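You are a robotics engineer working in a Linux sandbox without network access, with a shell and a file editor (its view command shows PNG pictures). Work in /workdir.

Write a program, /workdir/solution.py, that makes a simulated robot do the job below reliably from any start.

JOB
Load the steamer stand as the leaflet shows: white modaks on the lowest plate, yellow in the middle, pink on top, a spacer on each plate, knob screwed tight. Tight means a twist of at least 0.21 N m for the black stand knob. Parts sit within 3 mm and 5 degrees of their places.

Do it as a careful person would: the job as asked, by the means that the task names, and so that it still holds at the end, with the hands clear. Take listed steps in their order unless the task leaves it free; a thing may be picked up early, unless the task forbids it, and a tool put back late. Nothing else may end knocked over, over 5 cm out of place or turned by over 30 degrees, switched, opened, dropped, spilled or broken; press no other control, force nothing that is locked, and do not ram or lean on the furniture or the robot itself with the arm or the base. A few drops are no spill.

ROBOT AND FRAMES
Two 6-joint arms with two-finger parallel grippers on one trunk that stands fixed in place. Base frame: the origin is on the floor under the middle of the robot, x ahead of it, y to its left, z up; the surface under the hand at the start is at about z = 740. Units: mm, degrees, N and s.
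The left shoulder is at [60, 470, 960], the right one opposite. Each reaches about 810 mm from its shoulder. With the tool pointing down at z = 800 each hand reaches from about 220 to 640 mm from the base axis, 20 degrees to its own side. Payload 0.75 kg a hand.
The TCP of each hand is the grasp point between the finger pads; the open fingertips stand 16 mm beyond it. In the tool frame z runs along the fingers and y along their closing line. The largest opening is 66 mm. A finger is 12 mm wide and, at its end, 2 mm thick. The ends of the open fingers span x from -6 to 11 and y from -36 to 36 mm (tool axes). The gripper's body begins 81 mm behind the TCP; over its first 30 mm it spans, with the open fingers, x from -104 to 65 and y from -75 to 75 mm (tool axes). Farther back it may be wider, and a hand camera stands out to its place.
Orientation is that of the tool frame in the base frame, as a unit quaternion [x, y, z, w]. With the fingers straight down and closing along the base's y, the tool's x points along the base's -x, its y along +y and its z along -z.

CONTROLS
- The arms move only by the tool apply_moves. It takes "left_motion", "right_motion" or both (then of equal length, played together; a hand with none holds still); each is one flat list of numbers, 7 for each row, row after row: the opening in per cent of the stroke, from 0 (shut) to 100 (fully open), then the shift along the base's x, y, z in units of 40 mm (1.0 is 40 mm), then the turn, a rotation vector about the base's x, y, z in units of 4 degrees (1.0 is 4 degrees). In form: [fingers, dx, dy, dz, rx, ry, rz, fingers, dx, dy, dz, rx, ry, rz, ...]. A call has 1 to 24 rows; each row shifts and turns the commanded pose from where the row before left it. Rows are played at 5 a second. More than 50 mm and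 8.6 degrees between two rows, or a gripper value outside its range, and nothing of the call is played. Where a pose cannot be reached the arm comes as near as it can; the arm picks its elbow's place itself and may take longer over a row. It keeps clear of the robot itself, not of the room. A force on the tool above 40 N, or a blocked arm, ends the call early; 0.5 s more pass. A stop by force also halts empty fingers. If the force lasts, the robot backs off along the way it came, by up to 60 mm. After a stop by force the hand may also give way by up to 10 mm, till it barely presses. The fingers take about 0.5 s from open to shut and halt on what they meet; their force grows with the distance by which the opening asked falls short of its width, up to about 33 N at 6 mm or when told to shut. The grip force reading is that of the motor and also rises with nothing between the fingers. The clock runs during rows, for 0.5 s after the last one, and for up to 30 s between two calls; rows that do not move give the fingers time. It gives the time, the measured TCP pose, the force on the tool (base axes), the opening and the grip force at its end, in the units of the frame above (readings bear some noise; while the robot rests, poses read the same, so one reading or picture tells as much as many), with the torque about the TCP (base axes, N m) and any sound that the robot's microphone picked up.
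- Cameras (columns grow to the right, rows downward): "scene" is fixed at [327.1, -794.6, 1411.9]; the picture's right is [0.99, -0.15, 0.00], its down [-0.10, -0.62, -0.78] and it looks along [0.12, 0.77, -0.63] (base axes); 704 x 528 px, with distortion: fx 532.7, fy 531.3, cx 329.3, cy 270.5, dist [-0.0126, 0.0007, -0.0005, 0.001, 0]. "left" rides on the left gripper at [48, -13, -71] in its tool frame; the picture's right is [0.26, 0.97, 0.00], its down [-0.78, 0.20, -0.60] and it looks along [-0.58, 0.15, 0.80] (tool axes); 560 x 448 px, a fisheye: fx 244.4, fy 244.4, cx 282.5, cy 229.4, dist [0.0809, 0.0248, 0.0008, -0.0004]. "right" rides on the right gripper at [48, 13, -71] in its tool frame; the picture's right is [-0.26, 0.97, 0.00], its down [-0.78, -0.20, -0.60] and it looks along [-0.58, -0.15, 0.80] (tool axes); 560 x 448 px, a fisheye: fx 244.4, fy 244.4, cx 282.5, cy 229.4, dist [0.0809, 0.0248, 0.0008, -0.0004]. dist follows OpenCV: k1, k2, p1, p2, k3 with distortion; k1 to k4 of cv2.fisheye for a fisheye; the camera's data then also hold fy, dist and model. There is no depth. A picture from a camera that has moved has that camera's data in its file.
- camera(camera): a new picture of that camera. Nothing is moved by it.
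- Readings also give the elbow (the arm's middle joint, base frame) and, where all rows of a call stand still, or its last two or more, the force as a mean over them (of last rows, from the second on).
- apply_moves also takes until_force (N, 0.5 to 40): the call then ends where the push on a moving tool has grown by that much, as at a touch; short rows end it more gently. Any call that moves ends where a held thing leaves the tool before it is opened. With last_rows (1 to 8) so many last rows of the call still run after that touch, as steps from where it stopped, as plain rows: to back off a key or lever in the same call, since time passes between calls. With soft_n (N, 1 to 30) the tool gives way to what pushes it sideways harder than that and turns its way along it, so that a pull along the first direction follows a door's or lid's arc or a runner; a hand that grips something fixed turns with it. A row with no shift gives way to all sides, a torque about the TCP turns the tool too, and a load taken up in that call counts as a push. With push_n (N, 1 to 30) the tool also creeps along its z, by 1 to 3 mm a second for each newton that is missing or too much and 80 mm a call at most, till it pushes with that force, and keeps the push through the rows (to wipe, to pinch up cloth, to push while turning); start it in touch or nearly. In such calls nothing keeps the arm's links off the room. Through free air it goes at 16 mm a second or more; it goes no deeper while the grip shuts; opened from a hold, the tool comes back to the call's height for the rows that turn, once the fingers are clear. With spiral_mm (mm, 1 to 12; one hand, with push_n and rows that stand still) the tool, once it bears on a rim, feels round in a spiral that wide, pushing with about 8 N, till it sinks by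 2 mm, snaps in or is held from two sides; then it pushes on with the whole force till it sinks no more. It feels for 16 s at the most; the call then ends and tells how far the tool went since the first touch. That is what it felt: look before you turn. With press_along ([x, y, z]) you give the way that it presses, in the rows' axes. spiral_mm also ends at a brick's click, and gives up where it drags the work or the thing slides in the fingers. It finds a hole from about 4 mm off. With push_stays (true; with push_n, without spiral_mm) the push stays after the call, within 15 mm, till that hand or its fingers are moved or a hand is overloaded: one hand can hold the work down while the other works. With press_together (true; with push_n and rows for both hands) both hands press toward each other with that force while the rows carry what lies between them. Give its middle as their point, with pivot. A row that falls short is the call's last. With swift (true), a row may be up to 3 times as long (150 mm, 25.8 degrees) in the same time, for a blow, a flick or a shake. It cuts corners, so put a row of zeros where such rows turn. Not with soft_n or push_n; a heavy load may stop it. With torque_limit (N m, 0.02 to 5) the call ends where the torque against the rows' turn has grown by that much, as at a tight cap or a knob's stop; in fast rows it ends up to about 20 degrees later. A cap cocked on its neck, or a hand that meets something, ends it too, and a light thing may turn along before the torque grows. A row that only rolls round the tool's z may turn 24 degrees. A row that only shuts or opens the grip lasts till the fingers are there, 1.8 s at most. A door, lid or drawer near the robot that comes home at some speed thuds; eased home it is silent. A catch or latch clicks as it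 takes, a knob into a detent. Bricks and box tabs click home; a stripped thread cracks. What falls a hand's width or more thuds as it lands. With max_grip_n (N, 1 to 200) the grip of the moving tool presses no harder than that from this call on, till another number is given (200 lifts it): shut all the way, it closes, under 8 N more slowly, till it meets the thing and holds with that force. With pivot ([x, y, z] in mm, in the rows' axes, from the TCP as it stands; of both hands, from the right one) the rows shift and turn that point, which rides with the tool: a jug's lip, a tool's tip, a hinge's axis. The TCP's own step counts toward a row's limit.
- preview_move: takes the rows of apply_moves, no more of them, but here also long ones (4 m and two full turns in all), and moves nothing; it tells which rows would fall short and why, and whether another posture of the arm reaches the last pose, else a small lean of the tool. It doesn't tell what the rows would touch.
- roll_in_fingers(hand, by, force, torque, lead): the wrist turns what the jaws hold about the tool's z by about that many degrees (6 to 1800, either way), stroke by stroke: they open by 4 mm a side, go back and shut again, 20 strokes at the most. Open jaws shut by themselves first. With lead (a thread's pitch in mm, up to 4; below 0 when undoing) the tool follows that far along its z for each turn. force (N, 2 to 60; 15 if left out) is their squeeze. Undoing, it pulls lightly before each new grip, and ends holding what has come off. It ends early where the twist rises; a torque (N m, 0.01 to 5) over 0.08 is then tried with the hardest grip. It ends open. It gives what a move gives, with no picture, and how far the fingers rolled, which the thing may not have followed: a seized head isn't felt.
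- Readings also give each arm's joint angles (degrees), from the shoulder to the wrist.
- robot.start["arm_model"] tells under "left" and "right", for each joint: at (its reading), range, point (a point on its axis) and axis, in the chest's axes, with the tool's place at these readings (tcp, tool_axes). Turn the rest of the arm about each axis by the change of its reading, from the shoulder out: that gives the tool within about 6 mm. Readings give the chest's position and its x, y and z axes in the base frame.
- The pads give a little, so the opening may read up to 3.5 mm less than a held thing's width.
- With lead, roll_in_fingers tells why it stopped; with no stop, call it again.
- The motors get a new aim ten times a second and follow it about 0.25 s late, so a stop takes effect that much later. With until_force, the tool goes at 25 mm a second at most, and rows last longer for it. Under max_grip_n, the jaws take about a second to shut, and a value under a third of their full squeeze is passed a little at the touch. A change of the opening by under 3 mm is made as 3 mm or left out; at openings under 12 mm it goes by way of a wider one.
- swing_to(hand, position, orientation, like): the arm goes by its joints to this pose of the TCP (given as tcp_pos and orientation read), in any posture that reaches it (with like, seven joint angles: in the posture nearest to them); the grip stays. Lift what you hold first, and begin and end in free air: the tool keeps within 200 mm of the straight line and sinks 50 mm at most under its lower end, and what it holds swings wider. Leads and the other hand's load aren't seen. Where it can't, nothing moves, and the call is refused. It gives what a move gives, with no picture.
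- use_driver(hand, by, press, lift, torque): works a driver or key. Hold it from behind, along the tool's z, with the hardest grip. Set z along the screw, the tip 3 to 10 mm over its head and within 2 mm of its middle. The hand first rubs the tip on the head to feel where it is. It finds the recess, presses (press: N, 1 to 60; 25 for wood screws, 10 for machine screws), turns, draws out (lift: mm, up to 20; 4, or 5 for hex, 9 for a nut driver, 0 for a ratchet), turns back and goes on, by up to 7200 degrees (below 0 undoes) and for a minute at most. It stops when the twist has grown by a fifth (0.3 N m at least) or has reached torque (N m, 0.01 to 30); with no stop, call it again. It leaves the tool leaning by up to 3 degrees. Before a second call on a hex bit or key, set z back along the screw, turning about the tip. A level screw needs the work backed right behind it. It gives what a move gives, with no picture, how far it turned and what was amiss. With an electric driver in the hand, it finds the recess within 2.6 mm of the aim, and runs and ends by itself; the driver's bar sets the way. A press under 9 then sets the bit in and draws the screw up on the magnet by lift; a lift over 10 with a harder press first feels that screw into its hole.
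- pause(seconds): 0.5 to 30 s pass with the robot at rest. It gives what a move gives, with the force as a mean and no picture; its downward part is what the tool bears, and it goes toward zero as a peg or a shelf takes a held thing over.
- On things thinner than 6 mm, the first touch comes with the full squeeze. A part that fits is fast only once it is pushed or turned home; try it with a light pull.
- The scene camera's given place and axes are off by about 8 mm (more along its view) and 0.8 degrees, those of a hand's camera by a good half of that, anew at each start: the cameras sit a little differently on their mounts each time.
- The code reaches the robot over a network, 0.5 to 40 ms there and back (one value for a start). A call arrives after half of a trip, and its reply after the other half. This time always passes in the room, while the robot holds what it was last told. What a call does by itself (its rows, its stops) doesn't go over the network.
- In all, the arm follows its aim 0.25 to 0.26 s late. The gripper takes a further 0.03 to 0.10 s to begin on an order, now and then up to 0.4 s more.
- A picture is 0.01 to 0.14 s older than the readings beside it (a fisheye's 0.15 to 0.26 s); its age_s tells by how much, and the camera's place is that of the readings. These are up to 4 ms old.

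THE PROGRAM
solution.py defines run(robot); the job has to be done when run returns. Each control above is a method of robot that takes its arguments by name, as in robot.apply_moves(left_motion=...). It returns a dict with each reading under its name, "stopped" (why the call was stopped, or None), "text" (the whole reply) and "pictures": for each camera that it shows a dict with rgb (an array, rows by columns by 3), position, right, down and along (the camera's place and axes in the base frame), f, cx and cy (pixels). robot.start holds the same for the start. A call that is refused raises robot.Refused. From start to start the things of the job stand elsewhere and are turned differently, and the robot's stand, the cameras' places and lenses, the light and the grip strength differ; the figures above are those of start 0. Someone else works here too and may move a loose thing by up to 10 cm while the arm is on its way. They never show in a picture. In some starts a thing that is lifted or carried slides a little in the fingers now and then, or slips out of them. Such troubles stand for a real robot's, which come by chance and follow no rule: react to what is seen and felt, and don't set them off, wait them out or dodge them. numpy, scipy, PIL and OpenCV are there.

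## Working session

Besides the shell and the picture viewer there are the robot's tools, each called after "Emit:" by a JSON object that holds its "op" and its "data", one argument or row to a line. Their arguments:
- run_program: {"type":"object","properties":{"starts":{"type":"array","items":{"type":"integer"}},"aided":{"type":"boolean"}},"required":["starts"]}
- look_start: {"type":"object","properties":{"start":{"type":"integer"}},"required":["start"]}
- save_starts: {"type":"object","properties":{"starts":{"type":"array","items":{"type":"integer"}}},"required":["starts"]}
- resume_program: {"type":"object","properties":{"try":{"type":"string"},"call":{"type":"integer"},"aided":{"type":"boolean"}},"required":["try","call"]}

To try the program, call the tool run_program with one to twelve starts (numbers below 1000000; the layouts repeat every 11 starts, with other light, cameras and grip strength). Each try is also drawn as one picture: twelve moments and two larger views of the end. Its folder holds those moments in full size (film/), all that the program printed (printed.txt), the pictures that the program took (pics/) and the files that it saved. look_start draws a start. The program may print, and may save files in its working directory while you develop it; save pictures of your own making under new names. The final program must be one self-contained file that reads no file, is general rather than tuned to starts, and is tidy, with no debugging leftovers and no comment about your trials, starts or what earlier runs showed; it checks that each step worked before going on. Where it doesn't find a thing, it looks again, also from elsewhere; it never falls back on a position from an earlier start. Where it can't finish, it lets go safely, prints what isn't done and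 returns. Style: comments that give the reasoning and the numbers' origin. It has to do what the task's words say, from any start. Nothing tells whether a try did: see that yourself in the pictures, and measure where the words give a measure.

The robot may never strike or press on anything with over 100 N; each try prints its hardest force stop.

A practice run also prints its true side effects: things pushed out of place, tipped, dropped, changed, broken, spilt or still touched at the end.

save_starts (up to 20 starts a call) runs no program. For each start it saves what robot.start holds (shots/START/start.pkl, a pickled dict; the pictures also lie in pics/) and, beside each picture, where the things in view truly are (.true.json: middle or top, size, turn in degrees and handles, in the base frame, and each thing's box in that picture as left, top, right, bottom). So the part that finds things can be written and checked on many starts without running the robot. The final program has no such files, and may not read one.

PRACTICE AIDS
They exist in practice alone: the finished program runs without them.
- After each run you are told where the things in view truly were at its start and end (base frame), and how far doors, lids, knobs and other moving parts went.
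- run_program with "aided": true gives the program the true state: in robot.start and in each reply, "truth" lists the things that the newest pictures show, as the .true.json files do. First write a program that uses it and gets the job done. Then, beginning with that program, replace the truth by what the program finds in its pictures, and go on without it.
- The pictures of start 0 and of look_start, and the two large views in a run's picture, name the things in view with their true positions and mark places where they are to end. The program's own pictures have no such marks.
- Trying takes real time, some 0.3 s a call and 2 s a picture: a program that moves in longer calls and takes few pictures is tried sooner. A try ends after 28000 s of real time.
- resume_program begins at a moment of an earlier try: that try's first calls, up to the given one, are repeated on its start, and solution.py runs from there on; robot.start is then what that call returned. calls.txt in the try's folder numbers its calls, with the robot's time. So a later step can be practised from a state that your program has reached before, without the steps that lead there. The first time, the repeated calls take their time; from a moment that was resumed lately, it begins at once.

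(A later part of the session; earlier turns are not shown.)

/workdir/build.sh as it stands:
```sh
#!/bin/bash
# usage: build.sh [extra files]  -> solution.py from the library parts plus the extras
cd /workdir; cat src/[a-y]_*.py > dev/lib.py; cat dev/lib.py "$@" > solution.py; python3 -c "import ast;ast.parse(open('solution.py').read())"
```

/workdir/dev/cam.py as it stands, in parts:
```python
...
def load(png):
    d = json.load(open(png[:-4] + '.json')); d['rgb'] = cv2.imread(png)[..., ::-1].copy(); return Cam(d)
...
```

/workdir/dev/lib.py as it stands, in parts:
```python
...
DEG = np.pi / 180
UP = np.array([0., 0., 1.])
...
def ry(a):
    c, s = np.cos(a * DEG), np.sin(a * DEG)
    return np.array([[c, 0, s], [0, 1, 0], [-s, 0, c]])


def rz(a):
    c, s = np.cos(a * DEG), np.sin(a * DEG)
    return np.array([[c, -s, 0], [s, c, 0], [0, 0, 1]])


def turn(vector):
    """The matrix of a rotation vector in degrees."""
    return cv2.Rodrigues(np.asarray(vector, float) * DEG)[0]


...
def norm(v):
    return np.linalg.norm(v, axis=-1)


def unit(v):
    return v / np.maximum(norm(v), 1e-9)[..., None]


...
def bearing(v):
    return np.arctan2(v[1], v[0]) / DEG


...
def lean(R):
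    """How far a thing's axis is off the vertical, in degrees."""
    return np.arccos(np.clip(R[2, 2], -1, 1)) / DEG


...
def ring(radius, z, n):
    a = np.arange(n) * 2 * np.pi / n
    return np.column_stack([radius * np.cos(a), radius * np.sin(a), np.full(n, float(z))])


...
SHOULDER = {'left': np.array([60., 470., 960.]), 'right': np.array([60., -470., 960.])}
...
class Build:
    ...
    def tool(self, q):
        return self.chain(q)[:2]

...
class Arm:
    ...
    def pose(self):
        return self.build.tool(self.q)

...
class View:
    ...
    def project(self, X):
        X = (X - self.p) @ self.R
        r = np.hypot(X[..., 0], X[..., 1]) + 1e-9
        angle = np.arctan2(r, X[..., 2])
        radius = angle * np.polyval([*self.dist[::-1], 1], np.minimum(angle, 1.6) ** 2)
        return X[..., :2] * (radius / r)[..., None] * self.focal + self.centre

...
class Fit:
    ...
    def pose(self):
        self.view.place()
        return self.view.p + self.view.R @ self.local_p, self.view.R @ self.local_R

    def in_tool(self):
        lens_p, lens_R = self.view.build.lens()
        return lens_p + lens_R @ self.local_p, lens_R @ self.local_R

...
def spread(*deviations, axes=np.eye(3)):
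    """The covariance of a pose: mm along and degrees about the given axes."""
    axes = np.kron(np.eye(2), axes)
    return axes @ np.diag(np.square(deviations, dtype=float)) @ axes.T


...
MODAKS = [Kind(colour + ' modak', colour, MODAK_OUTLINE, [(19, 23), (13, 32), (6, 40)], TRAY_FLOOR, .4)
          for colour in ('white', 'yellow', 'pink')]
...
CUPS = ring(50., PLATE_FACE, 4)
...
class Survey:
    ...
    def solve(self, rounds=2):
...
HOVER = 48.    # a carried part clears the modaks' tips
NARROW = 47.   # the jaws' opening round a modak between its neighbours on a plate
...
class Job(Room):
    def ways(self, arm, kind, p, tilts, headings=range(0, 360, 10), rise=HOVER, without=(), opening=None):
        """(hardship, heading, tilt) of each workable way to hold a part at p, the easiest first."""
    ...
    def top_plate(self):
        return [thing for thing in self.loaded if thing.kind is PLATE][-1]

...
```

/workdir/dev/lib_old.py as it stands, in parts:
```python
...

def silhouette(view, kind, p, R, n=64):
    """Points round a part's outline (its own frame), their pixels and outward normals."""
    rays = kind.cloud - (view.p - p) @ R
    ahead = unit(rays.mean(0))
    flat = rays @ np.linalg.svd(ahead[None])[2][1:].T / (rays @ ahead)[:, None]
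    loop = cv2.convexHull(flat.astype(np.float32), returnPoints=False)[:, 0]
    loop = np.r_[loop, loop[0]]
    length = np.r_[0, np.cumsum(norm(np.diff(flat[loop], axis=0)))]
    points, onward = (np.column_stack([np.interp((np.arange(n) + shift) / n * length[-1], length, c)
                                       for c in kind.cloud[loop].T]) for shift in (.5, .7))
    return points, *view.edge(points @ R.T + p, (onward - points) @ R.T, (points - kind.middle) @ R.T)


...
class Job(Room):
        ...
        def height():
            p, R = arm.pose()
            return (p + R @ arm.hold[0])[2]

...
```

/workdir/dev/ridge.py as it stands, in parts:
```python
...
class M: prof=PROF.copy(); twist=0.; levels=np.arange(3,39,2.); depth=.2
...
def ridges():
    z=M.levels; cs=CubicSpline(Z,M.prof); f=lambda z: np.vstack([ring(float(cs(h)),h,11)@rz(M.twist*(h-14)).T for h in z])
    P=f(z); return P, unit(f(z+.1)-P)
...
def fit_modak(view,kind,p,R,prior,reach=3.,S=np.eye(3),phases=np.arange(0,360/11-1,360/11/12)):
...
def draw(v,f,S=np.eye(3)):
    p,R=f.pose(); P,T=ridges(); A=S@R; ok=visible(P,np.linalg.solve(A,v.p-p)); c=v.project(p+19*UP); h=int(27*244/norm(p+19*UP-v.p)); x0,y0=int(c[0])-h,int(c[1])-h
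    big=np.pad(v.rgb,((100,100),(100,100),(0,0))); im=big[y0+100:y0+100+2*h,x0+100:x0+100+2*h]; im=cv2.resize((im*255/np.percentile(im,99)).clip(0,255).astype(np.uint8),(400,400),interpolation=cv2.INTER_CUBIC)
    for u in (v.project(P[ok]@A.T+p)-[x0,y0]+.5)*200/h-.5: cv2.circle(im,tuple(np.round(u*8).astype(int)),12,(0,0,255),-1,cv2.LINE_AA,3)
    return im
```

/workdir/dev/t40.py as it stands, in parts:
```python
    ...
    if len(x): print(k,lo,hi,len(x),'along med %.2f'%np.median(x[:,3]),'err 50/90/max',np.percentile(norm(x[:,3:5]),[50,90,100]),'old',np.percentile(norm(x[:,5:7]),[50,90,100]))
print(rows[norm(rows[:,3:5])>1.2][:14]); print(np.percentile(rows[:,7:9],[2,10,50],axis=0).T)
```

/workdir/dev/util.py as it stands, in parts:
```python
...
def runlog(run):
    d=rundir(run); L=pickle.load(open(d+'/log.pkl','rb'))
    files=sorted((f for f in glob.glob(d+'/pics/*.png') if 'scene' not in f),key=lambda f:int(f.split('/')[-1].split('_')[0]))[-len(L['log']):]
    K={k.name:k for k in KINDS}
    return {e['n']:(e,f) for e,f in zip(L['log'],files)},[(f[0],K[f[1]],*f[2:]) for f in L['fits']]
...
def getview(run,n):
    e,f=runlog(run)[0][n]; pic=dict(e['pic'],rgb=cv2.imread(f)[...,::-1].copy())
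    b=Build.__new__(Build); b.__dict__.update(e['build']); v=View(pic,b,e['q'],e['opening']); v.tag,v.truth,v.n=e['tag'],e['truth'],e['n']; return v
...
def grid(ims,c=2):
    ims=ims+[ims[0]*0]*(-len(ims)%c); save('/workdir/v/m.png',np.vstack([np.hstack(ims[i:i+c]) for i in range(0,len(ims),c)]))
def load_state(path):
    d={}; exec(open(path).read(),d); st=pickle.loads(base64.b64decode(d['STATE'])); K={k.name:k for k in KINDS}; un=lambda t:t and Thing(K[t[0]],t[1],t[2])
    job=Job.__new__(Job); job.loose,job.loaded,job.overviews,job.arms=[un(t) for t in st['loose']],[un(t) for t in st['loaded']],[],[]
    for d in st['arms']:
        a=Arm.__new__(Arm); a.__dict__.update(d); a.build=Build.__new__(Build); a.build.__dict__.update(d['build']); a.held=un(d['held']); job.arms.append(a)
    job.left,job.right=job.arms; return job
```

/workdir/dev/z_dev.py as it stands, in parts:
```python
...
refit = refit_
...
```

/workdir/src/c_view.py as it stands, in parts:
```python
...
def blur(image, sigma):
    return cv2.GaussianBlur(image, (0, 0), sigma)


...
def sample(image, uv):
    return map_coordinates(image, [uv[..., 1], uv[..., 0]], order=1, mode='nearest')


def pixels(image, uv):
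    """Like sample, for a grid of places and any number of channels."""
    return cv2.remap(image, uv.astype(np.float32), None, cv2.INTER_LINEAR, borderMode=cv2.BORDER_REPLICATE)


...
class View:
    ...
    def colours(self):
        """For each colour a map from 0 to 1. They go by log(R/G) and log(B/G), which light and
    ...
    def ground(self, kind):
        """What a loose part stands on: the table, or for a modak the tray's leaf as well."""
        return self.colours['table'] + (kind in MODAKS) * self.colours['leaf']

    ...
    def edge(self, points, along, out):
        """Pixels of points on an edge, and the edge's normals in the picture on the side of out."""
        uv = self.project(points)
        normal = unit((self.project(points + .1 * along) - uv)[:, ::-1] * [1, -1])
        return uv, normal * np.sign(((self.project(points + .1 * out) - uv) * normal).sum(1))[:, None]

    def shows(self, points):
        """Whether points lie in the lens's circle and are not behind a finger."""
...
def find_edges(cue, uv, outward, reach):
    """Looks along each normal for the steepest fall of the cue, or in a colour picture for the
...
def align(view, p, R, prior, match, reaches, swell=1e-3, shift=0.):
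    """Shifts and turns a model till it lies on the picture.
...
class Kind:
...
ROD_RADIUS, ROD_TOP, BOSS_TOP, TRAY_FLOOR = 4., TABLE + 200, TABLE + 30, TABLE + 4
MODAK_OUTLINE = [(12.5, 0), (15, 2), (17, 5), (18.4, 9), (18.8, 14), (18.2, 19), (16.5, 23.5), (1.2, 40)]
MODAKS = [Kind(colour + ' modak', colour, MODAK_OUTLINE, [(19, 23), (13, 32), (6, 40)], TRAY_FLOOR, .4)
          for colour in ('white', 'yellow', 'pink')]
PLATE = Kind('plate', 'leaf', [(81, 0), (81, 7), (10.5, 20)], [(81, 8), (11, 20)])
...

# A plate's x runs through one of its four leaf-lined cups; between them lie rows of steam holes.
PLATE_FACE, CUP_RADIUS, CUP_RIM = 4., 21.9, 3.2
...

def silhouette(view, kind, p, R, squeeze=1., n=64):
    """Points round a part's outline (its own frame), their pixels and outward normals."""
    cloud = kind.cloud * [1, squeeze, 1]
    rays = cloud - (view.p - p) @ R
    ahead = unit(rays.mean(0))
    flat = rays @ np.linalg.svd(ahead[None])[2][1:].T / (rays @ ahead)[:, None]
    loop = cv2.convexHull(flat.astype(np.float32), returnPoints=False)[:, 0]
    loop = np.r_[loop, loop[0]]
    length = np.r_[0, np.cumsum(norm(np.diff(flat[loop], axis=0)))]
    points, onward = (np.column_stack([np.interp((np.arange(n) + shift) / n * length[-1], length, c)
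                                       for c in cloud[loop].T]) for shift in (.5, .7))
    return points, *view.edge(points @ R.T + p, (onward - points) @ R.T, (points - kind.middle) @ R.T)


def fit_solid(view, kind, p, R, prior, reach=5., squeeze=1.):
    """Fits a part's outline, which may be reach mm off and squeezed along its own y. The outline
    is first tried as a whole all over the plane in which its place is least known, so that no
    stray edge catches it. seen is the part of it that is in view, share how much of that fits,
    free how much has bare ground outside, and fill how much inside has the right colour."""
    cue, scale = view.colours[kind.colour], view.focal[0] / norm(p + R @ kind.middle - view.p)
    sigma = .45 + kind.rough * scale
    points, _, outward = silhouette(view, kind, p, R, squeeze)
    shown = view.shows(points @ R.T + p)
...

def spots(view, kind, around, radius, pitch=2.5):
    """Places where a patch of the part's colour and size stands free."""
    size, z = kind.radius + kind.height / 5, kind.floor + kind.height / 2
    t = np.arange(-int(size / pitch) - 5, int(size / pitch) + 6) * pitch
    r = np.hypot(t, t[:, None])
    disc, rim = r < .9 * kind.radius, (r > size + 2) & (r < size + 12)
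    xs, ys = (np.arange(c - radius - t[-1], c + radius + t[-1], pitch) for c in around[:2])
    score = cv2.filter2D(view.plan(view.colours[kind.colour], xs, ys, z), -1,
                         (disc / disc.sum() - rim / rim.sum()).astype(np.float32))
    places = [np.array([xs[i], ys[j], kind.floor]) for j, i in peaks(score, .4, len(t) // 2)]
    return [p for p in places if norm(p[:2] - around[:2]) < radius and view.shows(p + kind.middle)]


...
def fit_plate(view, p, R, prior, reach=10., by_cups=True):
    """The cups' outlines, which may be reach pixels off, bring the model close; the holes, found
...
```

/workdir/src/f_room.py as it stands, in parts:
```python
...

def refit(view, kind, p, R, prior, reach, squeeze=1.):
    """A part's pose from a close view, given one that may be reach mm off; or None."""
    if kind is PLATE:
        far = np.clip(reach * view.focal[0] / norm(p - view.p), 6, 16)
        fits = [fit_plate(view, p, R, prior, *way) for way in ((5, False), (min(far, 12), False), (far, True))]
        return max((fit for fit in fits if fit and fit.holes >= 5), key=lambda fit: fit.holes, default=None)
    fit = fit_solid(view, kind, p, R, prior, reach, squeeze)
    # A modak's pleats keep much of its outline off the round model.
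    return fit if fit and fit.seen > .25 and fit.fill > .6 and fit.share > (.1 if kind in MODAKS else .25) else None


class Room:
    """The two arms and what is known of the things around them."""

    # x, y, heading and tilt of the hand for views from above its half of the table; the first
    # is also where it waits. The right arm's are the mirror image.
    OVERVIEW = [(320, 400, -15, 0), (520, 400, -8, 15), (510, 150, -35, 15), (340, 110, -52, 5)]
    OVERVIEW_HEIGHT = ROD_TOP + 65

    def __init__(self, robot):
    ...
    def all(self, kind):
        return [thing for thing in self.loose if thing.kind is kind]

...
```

```bash
cd /workdir/dev && python3 - <<'EOF'
import pickle,numpy as np
pickle.dump((np.array([14.5,17.3,19.4,20.05,20.2,19.2,16.7,12.5,7.7,4.1,1.5]),0),open('prof.pkl','wb'))
EOF
cat >> t40.py <<'EOF'
bad=[(key,x[0]) for key,L in G.items() if len(L)>=4 for x in L if norm(x[3]-np.median([y[3] for y in L],0))>1.1]; ims=[]
for key,n in bad[::max(1,len(bad)//6)][:6]:
    run,n,k,c,P,Q,p=next(x for x in C if x[:4]==(key[0],n,key[1],key[2])); v=getview(run,n)
    ims.append(draw(v,fit_modak(v,MODAKS[k],P+Q@np.r_[((p-P)@Q)[:2],4],Q,spread(3,3,.15,.2,.2,10,axes=Q))))
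print(len(bad)); grid(ims,3)
EOF
sed -i 's/print(rows\[norm(rows\[:,3:5\])>1.2\]\[:14\]); //' t40.py; timeout 500 python3 t40.py
```

```text
0.04s each
0 0 18 119 along med -0.18 err 50/90/max [0.94 2.04 3.24] old [1.39 2.34 3.27]
0 18 35 52 along med 0.08 err 50/90/max [0.2  1.47 1.92] old [1.29 1.88 2.66]
0 35 50 9 along med 0.05 err 50/90/max [0.09 0.34 0.77] old [1.04 1.56 1.66]
1 0 18 80 along med 0.00 err 50/90/max [0.18 0.84 3.73] old [0.88 1.96 3.09]
1 18 35 14 along med 0.18 err 50/90/max [0.32 0.94 1.21] old [1.04 1.85 1.96]
1 35 50 22 along med 0.09 err 50/90/max [0.13 0.64 1.97] old [1.62 1.83 2.26]
1 50 90 10 along med 0.18 err 50/90/max [0.38 1.15 1.31] old [2.13 2.39 2.56]
2 0 18 12 along med -0.01 err 50/90/max [0.52 1.16 1.23] old [0.72 1.32 1.76]
2 18 35 1 along med -0.04 err 50/90/max [0.18 0.18 0.18] old [1.28 1.28 1.28]
2 35 50 1 along med 0.65 err 50/90/max [0.77 0.77 0.77] old [1.23 1.23 1.23]
[[0.33 0.39 0.52]
 [0.4  0.46 0.51]]
77
```

View /workdir/v/m.png

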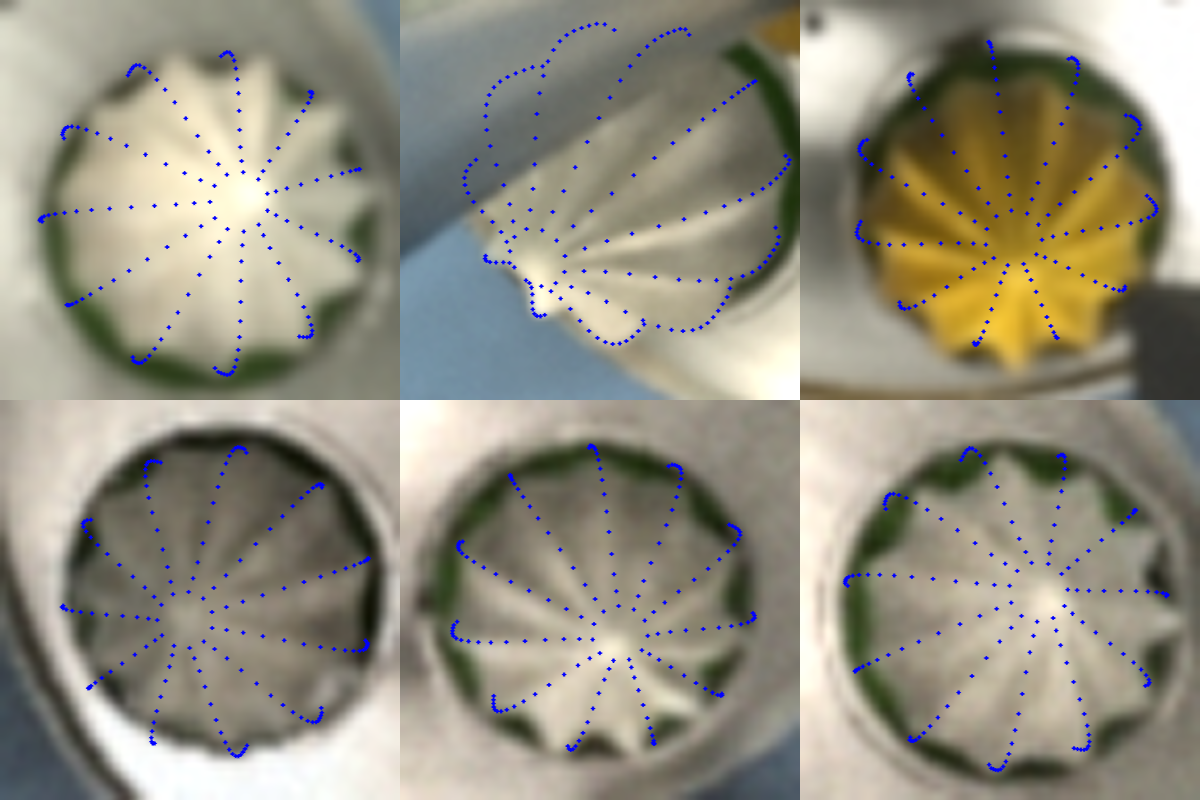

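```bash
cd /workdir/dev && cat > t42.py <<'EOF'
from ridge import *
from scipy.optimize import minimize
M.prof=pickle.load(open('prof.pkl','rb'))[0]; rows=[]; ims=[]
for run in '021_start0','021_start7','021_start1','021_start3','021_start4':
    F=runlog(run)[1]; idx=[i for i,f in enumerate(F) if f[1] in MODAKS and f[6].startswith('check_hold<take')][:8]
    for i in idx:
        n0,kind,p,R,*_=F[i-1]; v0=getview(run,n0); floor=kind.floor if p[2]<760 else p[2]
        f0=fit_modak(v0,kind,p,np.eye(3),spread(3,3,3,.2,.2,10),3)
        if not f0: continue
        before=f0.in_tool()
        v=getview(run,F[i][0]); tp,tR=v.build.tool(v.q); p,R=tp+tR@(before[0]*[1,0,1]),tR@before[1]
        S=lambda s: tR@np.diag(s)@tR.T
        s=np.array([1,v.opening/39,1]); f=fit_modak(v,kind,p,R,spread(2,.5,2,3,3,10,axes=tR),2,S(s))
        for it in range(6):
            p,R=f.pose(); D=f.last; W=ridges()[0][D['idx']]@R.T; arms=W@S(s); uv=v.project(p+arms)
            slope=np.column_stack([((v.project(p+arms+.01*e)-uv)*D['n']).sum(1)/.01 for e in np.eye(3)])
            J=np.column_stack([((slope@tR)*(W@tR))[:,:2],slope,np.cross(arms,slope)*DEG]); r=((D['found']-uv)*D['n']).sum(1); w=1/D['sigma']**2/(1+(r/1.5/D['sigma'])**2)
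            d=np.linalg.solve(J.T@(J*w[:,None])+np.diag([100,100,.1,.1,.1,.1,.1,.01]),J.T@(w*r)); s[:2]+=d[:2]
            f=fit_modak(v,kind,p+d[2:5],turn(d[5:])@R,spread(3,3,3,3,3,10,axes=tR),.3,S(s),[0])
        h=f.in_tool(); print(run[-1],n0,'tilt %.0f open %.1f'%(180-lean(tR),v.opening),s[:2],'before',before[0],'moved',h[0]-before[0],'lean %.1f share %.2f %.2f'%(lean(f.pose()[1]),f0.share,f.share))
        if len(ims)<6 and i in idx[:2]: ims.append(draw(v,f,S(s)))
grid(ims,3)
EOF
timeout 500 python3 t42.py
```

```text
0 142 tilt 40 open 32.0 [0.86 0.78] before [11.14  0.33 20.28] moved [ 2.48  0.95 -7.06] lean 0.8 share 0.49 0.61
0 163 tilt 0 open 32.4 [1.03 0.9 ] before [ 1.63 -0.18 20.81] moved [-1.72 -0.02  3.7 ] lean 2.3 share 0.69 0.50
0 183 tilt 9 open 32.4 [1.06 0.91] before [ 0.88  0.52 19.81] moved [-1.18 -1.26  5.18] lean 1.4 share 0.64 0.59
0 206 tilt 0 open 31.0 [1.02 0.85] before [ 2.38  0.17 20.83] moved [-0.47  0.18  2.08] lean 1.8 share 0.71 0.57
0 238 tilt 1 open 31.7 [0.98 0.85] before [ 1.74  0.99 20.94] moved [ 0.59 -0.46 -0.73] lean 0.3 share 0.59 0.58
0 268 tilt 0 open 31.3 [0.91 0.79] before [ 0.92  1.57 21.54] moved [ 3.26 -0.11 -6.89] lean 1.6 share 0.43 0.56
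0 299 tilt 10 open 31.7 [1.04 0.86] before [-1.43  1.46 22.15] moved [ 1.35 -1.82  2.71] lean 2.9 share 0.51 0.49
0 396 tilt 40 open 32.0 [0.87 0.79] before [10.82 -1.02 21.74] moved [ 4.39  2.48 -7.92] lean 1.5 share 0.45 0.61
7 144 tilt 1 open 31.7 [1.03 0.88] before [ 1.42  0.33 21.35] moved [-2.06 -0.74  1.68] lean 2.0 share 0.73 0.71
7 163 tilt 0 open 31.7 [0.96 0.82] before [ 2.43  0.2  20.31] moved [ 1.86 -0.04 -2.11] lean 1.5 share 0.72 0.66
7 184 tilt 10 open 31.4 [0.94 0.81] before [ 0.37 -0.48 20.58] moved [ 2.    0.84 -2.08] lean 0.5 share 0.67 0.55
7 219 tilt 10 open 32.4 [1.03 0.89] before [-1.35  1.54 20.17] moved [-0.41 -1.92  2.26] lean 1.4 share 0.64 0.66
7 255 tilt 10 open 31.6 [1.   0.86] before [ 0.14  0.67 19.48] moved [-0.54 -0.92  2.6 ] lean 1.5 share 0.45 0.61
7 287 tilt 0 open 31.1 [0.93 0.81] before [ 2.14  0.24 22.53] moved [ 1.43  0.23 -3.86] lean 1.4 share 0.60 0.64
7 324 tilt 0 open 32.8 [0.98 0.86] before [ 2.56 -0.1  21.1 ] moved [ 0.97  0.2  -0.33] lean 0.7 share 0.59 0.71
7 357 tilt 10 open 32.3 [1.02 0.89] before [-0.11  0.45 22.1 ] moved [-0.49 -0.73  1.94] lean 1.2 share 0.56 0.57
1 206 tilt 40 open 31.5 [0.92 0.82] before [11.68  0.18 20.52] moved [-0.06  0.57 -3.98] lean 1.7 share 0.82 0.70
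1 228 tilt 1 open 31.9 [1.04 0.91] before [ 2.48 -0.33 22.24] moved [-1.34  0.11  3.35] lean 0.8 share 0.78 0.77
1 253 tilt 10 open 32.7 [1.13 0.95] before [-0.44 -0.57 21.52] moved [-4.45 -0.29  8.24] lean 2.2 share 0.70 0.73
1 278 tilt 10 open 31.9 [1.02 0.87] before [-0.54  0.61 20.34] moved [-0.84 -0.57  2.11] lean 0.8 share 0.75 0.77
1 309 tilt 0 open 32.7 [1.02 0.89] before [ 2.04 -0.39 21.95] moved [-1.    0.37  2.56] lean 1.4 share 0.65 0.79
1 372 tilt 1 open 31.2 [0.97 0.83] before [ 2.75 -1.01 21.7 ] moved [ 0.11  1.26 -0.76] lean 0.4 share 0.75 0.79
1 401 tilt 10 open 32.3 [0.97 0.85] before [-0.02 -0.48 19.93] moved [ 1.4   0.61 -1.16] lean 0.4 share 0.62 0.65
1 431 tilt 1 open 31.2 [1.04 0.87] before [ 2.78 -0.98 20.74] moved [-2.85  0.87  0.94] lean 1.8 share 0.78 0.75
3 148 tilt 29 open 32.8 [0.91 0.84] before [ 8.47  0.19 21.35] moved [ 0.35  0.68 -3.72] lean 1.4 share 0.62 0.72
3 170 tilt 0 open 31.8 [1.   0.87] before [ 1.49 -1.59 20.82] moved [-0.3   1.71  0.87] lean 1.1 share 0.73 0.70
3 193 tilt 10 open 32.2 [1.   0.86] before [-0.3  -0.43 20.2 ] moved [-0.39  0.77  0.43] lean 0.4 share 0.78 0.76
4 178 tilt 40 open 32.2 [0.92 0.81] before [ 9.6   0.33 20.52] moved [ 2.36  0.54 -5.52] lean 1.0 share 0.68 0.63
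4 203 tilt 1 open 32.5 [0.99 0.87] before [ 1.51 -0.14 20.64] moved [0.21 0.24 0.14] lean 0.4 share 0.72 0.67
4 223 tilt 10 open 32.6 [1.   0.88] before [-0.29 -0.55 19.99] moved [0.67 0.39 0.67] lean 0.6 share 0.70 0.64
```

View /workdir/v/m.png

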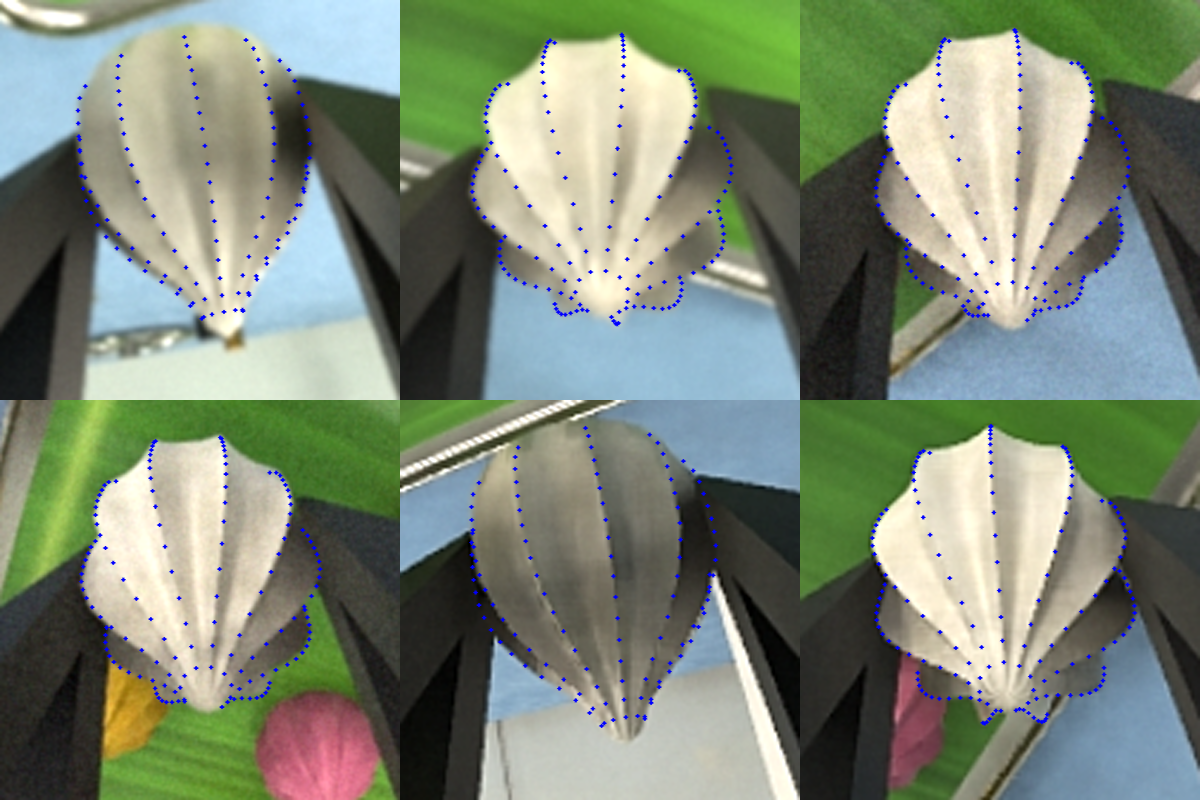

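```bash
cd /workdir && python3 - <<'EOF'
p='src/c_view.py'; s=open(p).read()
s=s.replace("""MODAK_OUTLINE = [(12.5, 0), (15, 2), (17, 5), (18.4, 9), (18.8, 14), (18.2, 19), (16.5, 23.5), (1.2, 40)]
MODAKS = [Kind(colour + ' modak', colour, MODAK_OUTLINE, [(19, 23), (13, 32), (6, 40)], TRAY_FLOOR, .4)
""","""MODAK_OUTLINE = [(12.5, 0), (15, 2), (17, 5), (18.4, 9), (18.8, 14), (18.2, 19), (16.5, 23.5), (1.2, 40)]
MODAKS = [Kind(colour + ' modak', colour, MODAK_OUTLINE, [(20, 23), (13, 32), (6, 40)], TRAY_FLOOR, .4)
""")
s=s.replace('''# A plate's x runs through''','''# That outline is a modak's mean one. Eleven ridges stand out of it, here at every 2 mm of height.
RIDGE_HEIGHTS = np.arange(3, 39, 2.)
RIDGE_RADII = np.array([18.2, 19.4, 19.9, 20.1, 20.2, 20.2, 20.1, 19.8, 19.2, 18.3, 17.1, 15.5, 13.6, 11.3, 8.9,
                        6.6, 4.9, 3.4])
RIDGES = np.array([ring(r, z, 11) for r, z in zip(RIDGE_RADII, RIDGE_HEIGHTS)])

# A plate's x runs through''')
s=s.replace('''def silhouette(view, kind, p, R, squeeze=1., n=64):
    """Points round a part's outline (its own frame), their pixels and outward normals."""
    cloud = kind.cloud * [1, squeeze, 1]
    rays = cloud''','''def silhouette(view, kind, p, R, n=64):
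    """Points round a part's outline (its own frame), their pixels and outward normals."""
    cloud = kind.cloud
    rays = cloud''')
old=s[s.index("def fit_solid("):s.index("def spots(")]
new='''def trial_shifts(prior, reach, pitch):
    """A grid in the plane in which a thing's place is least known."""
    t = np.linspace(-reach, reach, 2 * int(reach / pitch) + 1)
    return np.array(list(itertools.product(t, t))) @ np.linalg.eigh(prior[:3, :3])[1][:, 1:].T


def rate(fit, kind):
    """Notes on a fit: seen, how much of the outline is in view; free, how much of that has bare
    ground outside; fill, how much inside has the right colour."""
    view, (p, R) = fit.view, fit.pose()
    points, uv, outward = silhouette(view, kind, p, R)
    inner = np.vstack([kind.middle + (points - kind.middle) * k for k in (.4, .8)]) @ R.T + p
    shown, step = view.shows(points @ R.T + p) + 1e-6, 2.5 + 2 * view.focal[0] / norm(p - view.p)
    fit.seen = shown.mean()
    fit.free = np.average(sample(view.ground(kind), uv + outward * step), weights=shown)
    fit.fill = np.average(sample(view.colours[kind.colour], view.project(inner)), weights=view.shows(inner) + 1e-6)


def fit_solid(view, kind, p, R, prior, reach):
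    """Fits a part's outline, which may be reach mm off. It is first tried as a whole all round,
    so that no stray edge catches it. share is how much of it fits."""
    cue, scale = view.colours[kind.colour], view.focal[0] / norm(p + R @ kind.middle - view.p)
    sigma = .45 + kind.rough * scale
    points, _, outward = silhouette(view, kind, p, R)
    shown = view.shows(points @ R.T + p)
    if shown.sum() < 8:
        return None
    shifts = trial_shifts(prior, reach, 1.2 / max(scale, 1))
    uv, step = view.project(points[shown] @ R.T + p + shifts[:, None]), outward[shown] * (1 + sigma)
    inside, outside = (pixels(view.rgb, uv + way * step) for way in (-1, 1))
    own, beyond = (pixels(cue, uv + 1.5 * way * step) for way in (-1, 1))
    contrast = np.minimum(norm(np.log((inside + 10) / (outside + 10))) / .5, 1)
    score = (own * contrast + (own - beyond) / 2).mean(1) - .05 * (norm(shifts) / reach) ** 2

    def match(p, R, reach):
        points, uv, outward = silhouette(view, kind, p, R)
        found, fall = find_edges(view.rgb, uv, outward, reach)
        ok = view.shows(points @ R.T + p) & (fall > 12) & (sample(cue, found - 2.5 * outward) > .4)
        return points[ok], outward[ok], found[ok], np.full(ok.sum(), sigma)

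    fit = align(view, p, R, prior, match, np.array([2.5, 2, 1.5, 1]) + sigma, .3 + sigma / 2, shifts[score.argmax()])
    if fit:
        rate(fit, kind)
        fit.share = fit.good.sum() / max(fit.seen * len(points), 1)
    return fit


def fit_modak(view, kind, p, R, prior, reach, squeeze):
    """Fits a modak's ridges in a close view, to about 0.2 mm. They are first tried at all turns
    and places within reach mm. squeeze is the matrix by which the fingers deform it."""
    scale, shade = view.focal[0] / norm(p + kind.middle - view.p), np.log(blur(view.rgb, .6) + 10)
    points, along = RIDGES.reshape(-1, 3), unit(np.gradient(RIDGES, axis=0)).reshape(-1, 3)

    def ridges(p, R):
        # A ridge shows where the ray to the camera misses the body, whose pleats are a fifth deep.
        A = squeeze @ R
        rays = unit(np.linalg.solve(A, view.p - p) - points)[:, None] * np.arange(1.5, 36, 1.5)[:, None]
        x, y, z = np.moveaxis(points[:, None] + rays, -1, 0)
        body = np.interp(z, RIDGE_HEIGHTS, RIDGE_RADII, 0, 0) * (1 - .2 * np.abs(np.sin(5.5 * np.arctan2(y, x))))
        ok = (np.hypot(x, y) > body).all(1) & view.shows(points @ A.T + p)
        return points[ok] @ A.T @ R, *view.edge(points[ok] @ A.T + p, along[ok] @ A.T, UP + np.cross(UP, points[ok]))

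    shifts, trials = trial_shifts(prior, reach, .6), []
    for turned in (R @ rz(360 / 11 * k / 12) for k in range(12)):
        shown, _, normal = ridges(p, turned)
        if len(shown) < 25:
            return None
        uv, step = view.project(shown @ turned.T + p + shifts[:, None]), normal * max(1, scale / 2)
        contrast = np.sqrt(np.minimum(norm(pixels(shade, uv + step) - pixels(shade, uv - step)), .5))
        own = np.maximum(*(pixels(view.colours[kind.colour], uv + 1.5 * way * step) for way in (-1, 1)))
        score = (contrast * (.5 + own / 2)).mean(1)
        trials.append((score.max(), turned, shifts[score.argmax()]))
    _, turned, shift = max(trials, key=lambda trial: trial[0])

    def match(p, R, reach):
        shown, uv, normal = ridges(p, R)
        found, fall = find_edges(shade, uv, normal, reach)
        ok = fall > .04
        return shown[ok], normal[ok], found[ok], np.hypot(.25 + .08 * scale, .04 / fall[ok])

    fit = align(view, p, turned, prior, match, (2.5, 2, 1.5, 1.5), shift=shift)
    if fit:
        rate(fit, kind)
        fit.share = fit.good.sum() / max(len(ridges(*fit.pose())[0]), 1)
    return fit


'''
s=s.replace(old,new); open(p,'w').write(s)
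p='src/f_room.py'; s=open(p).read()
old=s[s.index("def refit("):s.index("class Room:")]
new='''def refit(view, kind, p, R, prior, reach, squeeze=np.eye(3)):
    """A part's pose from a close view, given one that may be reach mm off; or None."""
    if kind is PLATE:
        far = np.clip(reach * view.focal[0] / norm(p - view.p), 6, 16)
        fits = [fit_plate(view, p, R, prior, *way) for way in ((5, False), (min(far, 12), False), (far, True))]
        return max((fit for fit in fits if fit and fit.holes >= 5), key=lambda fit: fit.holes, default=None)
    fit = (fit_modak(view, kind, p, R, prior, reach, squeeze) if kind in MODAKS
           else fit_solid(view, kind, p, R, prior, reach))
    return fit if fit and fit.seen > .25 and fit.share > .25 and fit.fill > .6 else None


'''
s=s.replace(old,new); open(p,'w').write(s)
EOF
./build.sh dev/z_dev.py dev/e9.py; cd dev; python3 -c "
from scipy.interpolate import CubicSpline as C; import numpy as np
print(C([0,2,5,9,14,19,23.5,28,32,36,40.],[14.5,17.3,19.4,20.05,20.2,19.2,16.7,12.5,7.7,4.1,1.5])(np.arange(3,39,2.)).round(1))"
cat > t43.py <<'EOF'
# replays takes: hover sight, close sight, in-hand fits
from util import *
for run in '021_start0','021_start7','021_start1','021_start3','021_start4','021_start2':
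    F=runlog(run)[1]; rows=[]
    for i in [i for i,f in enumerate(F) if f[1] in MODAKS and f[6].startswith('check_hold<take')]:
        j=i-1
        while F[j-1][6].startswith('sight<take') and F[j-1][1] is F[i][1] and F[j][0]-F[j-1][0]<8: j-=1
        kind,p=F[j][1:3]; R=np.eye(3); out=[]; t0=time.time()
        for k in range(j,i):
            v=getview(run,F[k][0]); f=refit(v,kind,p,R,spread(*([6,6,1.5] if k==j else [1.5,1.5,1.5]),.5,.5,10),9 if k==j else 4.5)
            if not f: out.append('NOFIT'); continue
            d=f.pose()[0]-p; p,R=f.pose(); out.append('%.2f'%f.share)
        h=f.in_tool() if f else None
        if not h: print(run,F[i][0],out); continue
        h0=h=(h[0]*[1,0,1],h[1]); moved=[]
        for k in [k for k in range(i,min(i+5,len(F))) if F[k][6].startswith('check_hold') and F[k][0]<F[i][0]+9]:
            v=getview(run,F[k][0]); tp,tR=v.build.tool(v.q); f=refit(v,kind,tp+tR@h0[0],tR@h0[1],spread(1,.3,1,2,2,10,axes=tR),5,tR@np.diag([1,min(v.opening/37,1),1])@tR.T)
            out.append('%.2f'%f.share if f else 'NOFIT')
            if f: moved.append(f.in_tool()[0]-h0[0]); ax=f.in_tool()[1][:,2]
        tilt=np.degrees(np.arccos(-h0[1][2,2])); Q=ry(-tilt).T if 0 else ry(tilt*np.sign(h0[1][0,2]))
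        rows.append((tilt,p[2]-744 if p[2]<760 else np.nan,norm(d),*(Q@np.mean(moved,0)),np.ptp(moved,axis=0).max(),min(float(o) for o in out if o!='NOFIT'),out.count('NOFIT')))
    rows=np.array(rows); print(run,'%.1fs'%(time.time()-t0))
    for lo,hi in (0,15),(15,45):
        x=rows[(rows[:,0]>=lo)&(rows[:,0]<hi)]
        if len(x): print('  ',len(x),'z',np.nanmean(x[:,1]).round(1),'hover-close',x[:,2].mean().round(1),x[:,2].max().round(1),'moved',x[:,3:6].mean(0),x[:,3:6].std(0),'ptp',x[:,6].max().round(1),'share',x[:,7].min(),'nofit',x[:,8].sum())
EOF
timeout 550 python3 t43.py 2>&1 | grep -v -i warn
```

```text
[18.2 19.4 19.9 20.  20.2 20.2 20.1 19.8 19.2 18.3 17.1 15.5 13.6 11.3
  8.9  6.7  4.9  3.4]
021_start0 0.6s
   11 z 1.7 hover-close 0.8 1.4 moved [0.34 0.05 1.4 ] [0.67 0.17 1.02] ptp 2.6 share 0.43 nofit 0.0
   6 z 0.6 hover-close 0.8 1.3 moved [ 0.14 -0.03  0.66] [0.43 0.14 0.74] ptp 1.8 share 0.45 nofit 0.0
021_start7 0.7s
   13 z 2.0 hover-close 0.7 1.3 moved [ 0.03 -0.09  0.5 ] [0.51 0.09 0.81] ptp 1.1 share 0.43 nofit 0.0
   2 z 1.6 hover-close 0.8 1.3 moved [-0.12 -0.08 -1.48] [0.47 0.06 0.12] ptp 1.0 share 0.55 nofit 0.0
021_start1 0.7s
   12 z 0.8 hover-close 0.5 1.1 moved [-0.22  0.09  0.66] [0.55 0.09 0.86] ptp 1.0 share 0.6 nofit 0.0
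   21 z 0.6 hover-close 0.7 1.4 moved [-0.57  0.13  0.27] [0.74 0.14 0.99] ptp 3.2 share 0.59 nofit 0.0
021_start3 0.7s
   2 z 1.4 hover-close 0.8 1.0 moved [-0.27  0.18  0.75] [0.18 0.02 0.71] ptp 1.1 share 0.65 nofit 0.0
   1 z 0.8 hover-close 0.5 0.5 moved [-1.59  0.19 -0.44] [0. 0. 0.] ptp 0.8 share 0.63 nofit 0.0
021_start4 0.7s
   2 z 1.4 hover-close 1.1 1.2 moved [ 0.34 -0.04  1.07] [0.28 0.09 0.07] ptp 1.3 share 0.62 nofit 0.0
   1 z 1.9 hover-close 1.1 1.1 moved [-0.38  0.16 -0.25] [0. 0. 0.] ptp 0.5 share 0.61 nofit 0.0
021_start2 0.7s
   2 z 1.4 hover-close 0.8 1.2 moved [0.12 0.11 1.42] [0.5  0.04 0.28] ptp 1.7 share 0.51 nofit 0.0
   1 z 1.2 hover-close 1.6 1.6 moved [0.97 0.14 1.31] [0. 0. 0.] ptp 1.3 share 0.48 nofit 0.0
```

```bash
cd /workdir/dev && cat > t44.py <<'EOF'
from util import *
for s in 2,3,4:
    job=load_state(f'/workdir/runs/021_start{s}/state_5.py'); arm=job.right; plate=job.top_plate(); below=[t for t in job.loaded if t.kind is PLATE]
    print('start',s,plate.p,bearing(plate.R[:,0]))
    for t in job.all(MODAKS[0]):
        print('  src',t.p[:2],'%.0f'%norm((t.p-SHOULDER['right'])[:2]),[(tilt,*[round(float(x),2) for x in (job.ways(arm,t.kind,t.p,[tilt],range(0,360,6),HOVER,below+[t])+[(9,0)])[0][:2]]) for tilt in (0,10,20,30,40,50)])
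    for cup in CUPS:
        p=plate.p+plate.R@cup
        print('  cup',p[:2],'%.0f'%norm((p-SHOULDER['right'])[:2]),[(tilt,*[round(float(x),2) for x in (job.ways(arm,t.kind,p,[tilt],range(0,360,6),HOVER,below,NARROW)+[(9,0)])[0][:2]]) for tilt in (0,10,20,30,40,50)])
EOF
python3 t44.py; grep -h '] carry_modak' ../runs/021_start[234]/trace.txt | cut -c1-100
```

```text
start 2 [308.07  -6.02 770.2 ] -155.6802003697331
  src [ 449.6  -429.54] 392 [(0, 0.0, 354.0), (10, 0.01, 36.0), (20, 0.01, 60.0), (30, 0.01, 54.0), (40, 0.01, 54.0), (50, 0.02, 84.0)]
  src [ 668.32 -366.16] 617 [(0, 9.0, 0.0), (10, 0.6, 6.0), (20, 0.02, 0.0), (30, 0.02, 0.0), (40, 0.32, 348.0), (50, 0.69, 342.0)]
  src [ 454.76 -284.9 ] 436 [(0, 0.0, 30.0), (10, 0.0, 42.0), (20, 0.01, 66.0), (30, 0.01, 72.0), (40, 0.01, 348.0), (50, 0.01, 336.0)]
  src [ 672.11 -294.94] 637 [(0, 9.0, 0.0), (10, 9.0, 0.0), (20, 0.22, 0.0), (30, 0.01, 342.0), (40, 0.01, 348.0), (50, 0.16, 348.0)]
  cup [262.51 -26.59] 487 [(0, 0.05, 180.0), (10, 9.0, 0.0), (20, 9.0, 0.0), (30, 9.0, 0.0), (40, 9.0, 0.0), (50, 9.0, 0.0)]
  cup [328.66 -51.56] 497 [(0, 0.05, 270.0), (10, 0.24, 162.0), (20, 0.11, 168.0), (30, 0.03, 168.0), (40, 0.01, 96.0), (50, 0.01, 84.0)]
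  cup [353.63  14.59] 567 [(0, 0.25, 0.0), (10, 0.57, 156.0), (20, 0.41, 150.0), (30, 0.25, 144.0), (40, 0.18, 138.0), (50, 0.15, 138.0)]
  cup [287.48  39.56] 558 [(0, 0.13, 90.0), (10, 0.72, 342.0), (20, 9.0, 0.0), (30, 9.0, 0.0), (40, 9.0, 0.0), (50, 9.0, 0.0)]
start 3 [310.85  -7.36 769.92] -70.2555855608759
  src [ 482.48 -433.46] 424 [(0, 0.01, 342.0), (10, 0.01, 336.0), (20, 0.01, 330.0), (30, 0.01, 42.0), (40, 0.01, 36.0), (50, 0.01, 66.0)]
  src [ 663.72 -294.59] 629 [(0, 9.0, 0.0), (10, 9.0, 0.0), (20, 0.08, 24.0), (30, 0.0, 36.0), (40, 0.04, 36.0), (50, 0.72, 36.0)]
  src [ 437.64 -296.18] 416 [(0, 0.01, 48.0), (10, 0.0, 12.0), (20, 0.01, 348.0), (30, 0.01, 342.0), (40, 0.01, 354.0), (50, 0.01, 330.0)]
  src [ 644.01 -226.25] 633 [(0, 9.0, 0.0), (10, 9.0, 0.0), (20, 0.14, 12.0), (30, 0.01, 0.0), (40, 0.05, 6.0), (50, 0.46, 6.0)]
  cup [327.75 -54.42] 494 [(0, 0.08, 270.0), (10, 0.23, 156.0), (20, 0.1, 162.0), (30, 0.05, 162.0), (40, 0.01, 84.0), (50, 0.01, 84.0)]
  cup [357.92   9.53] 565 [(0, 0.2, 354.0), (10, 0.59, 150.0), (20, 0.35, 144.0), (30, 0.19, 144.0), (40, 0.14, 138.0), (50, 0.16, 138.0)]
  cup [293.97  39.7 ] 561 [(0, 0.14, 84.0), (10, 0.5, 336.0), (20, 9.0, 0.0), (30, 9.0, 0.0), (40, 9.0, 0.0), (50, 9.0, 0.0)]
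  cup [263.8  -24.25] 490 [(0, 0.06, 180.0), (10, 9.0, 0.0), (20, 9.0, 0.0), (30, 9.0, 0.0), (40, 9.0, 0.0), (50, 9.0, 0.0)]
start 4 [304.63  -1.   770.01] -156.18366956658633
  src [ 481.04 -386.22] 429 [(0, 0.0, 6.0), (10, 0.0, 12.0), (20, 0.01, 60.0), (30, 0.01, 60.0), (40, 0.01, 48.0), (50, 0.01, 66.0)]
  src [ 695.97 -314.28] 655 [(0, 9.0, 0.0), (10, 9.0, 0.0), (20, 0.51, 12.0), (30, 0.0, 12.0), (40, 0.16, 354.0), (50, 0.41, 348.0)]
  src [ 694.66 -242.16] 674 [(0, 9.0, 0.0), (10, 9.0, 0.0), (20, 9.0, 0.0), (30, 0.23, 6.0), (40, 0.01, 354.0), (50, 0.26, 348.0)]
  src [ 479.91 -244.45] 477 [(0, 0.0, 42.0), (10, 0.0, 48.0), (20, 0.01, 66.0), (30, 0.01, 72.0), (40, 0.01, 78.0), (50, 0.01, 336.0)]
  cup [258.9  -21.19] 491 [(0, 0.17, 180.0), (10, 9.0, 0.0), (20, 9.0, 0.0), (30, 9.0, 0.0), (40, 9.0, 0.0), (50, 9.0, 0.0)]
  cup [324.83 -46.75] 499 [(0, 0.11, 270.0), (10, 0.35, 66.0), (20, 0.13, 162.0), (30, 0.07, 168.0), (40, 0.01, 96.0), (50, 0.01, 90.0)]
  cup [350.38  19.19] 569 [(0, 0.26, 0.0), (10, 0.63, 156.0), (20, 0.44, 150.0), (30, 0.29, 144.0), (40, 0.24, 138.0), (50, 0.18, 138.0)]
  cup [284.45  44.74] 562 [(0, 0.16, 90.0), (10, 0.73, 342.0), (20, 9.0, 0.0), (30, 9.0, 0.0), (40, 9.0, 0.0), (50, 9.0, 0.0)]
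[142 342s] carry_modak white modak [ 672.1 -294.9  744. ] h-12 t40 h138 t40 
[165 385s] carry_modak white modak [ 454.8 -284.9  744. ] h30 t0 h90 t0 
[189 428s] carry_modak white modak [ 449.6 -429.5  744. ] h0 t10 h-90 t10 
[142 346s] carry_modak white modak [ 644.  -226.3  744. ] h12 t30 h144 t30 
[161 382s] carry_modak white modak [ 482.5 -433.5  744. ] h-12 t0 h84 t0 
[186 429s] carry_modak white modak [ 437.6 -296.2  744. ] h24 t10 h-96 t10 
[169 395s] carry_modak white modak [ 694.7 -242.2  744. ] h-6 t40 h138 t40 
[196 443s] carry_modak white modak [ 479.9 -244.5  744. ] h36 t0 h90 t0 
[216 481s] carry_modak white modak [ 481.  -386.2  744. ] h6 t10 h-90 t10 
```

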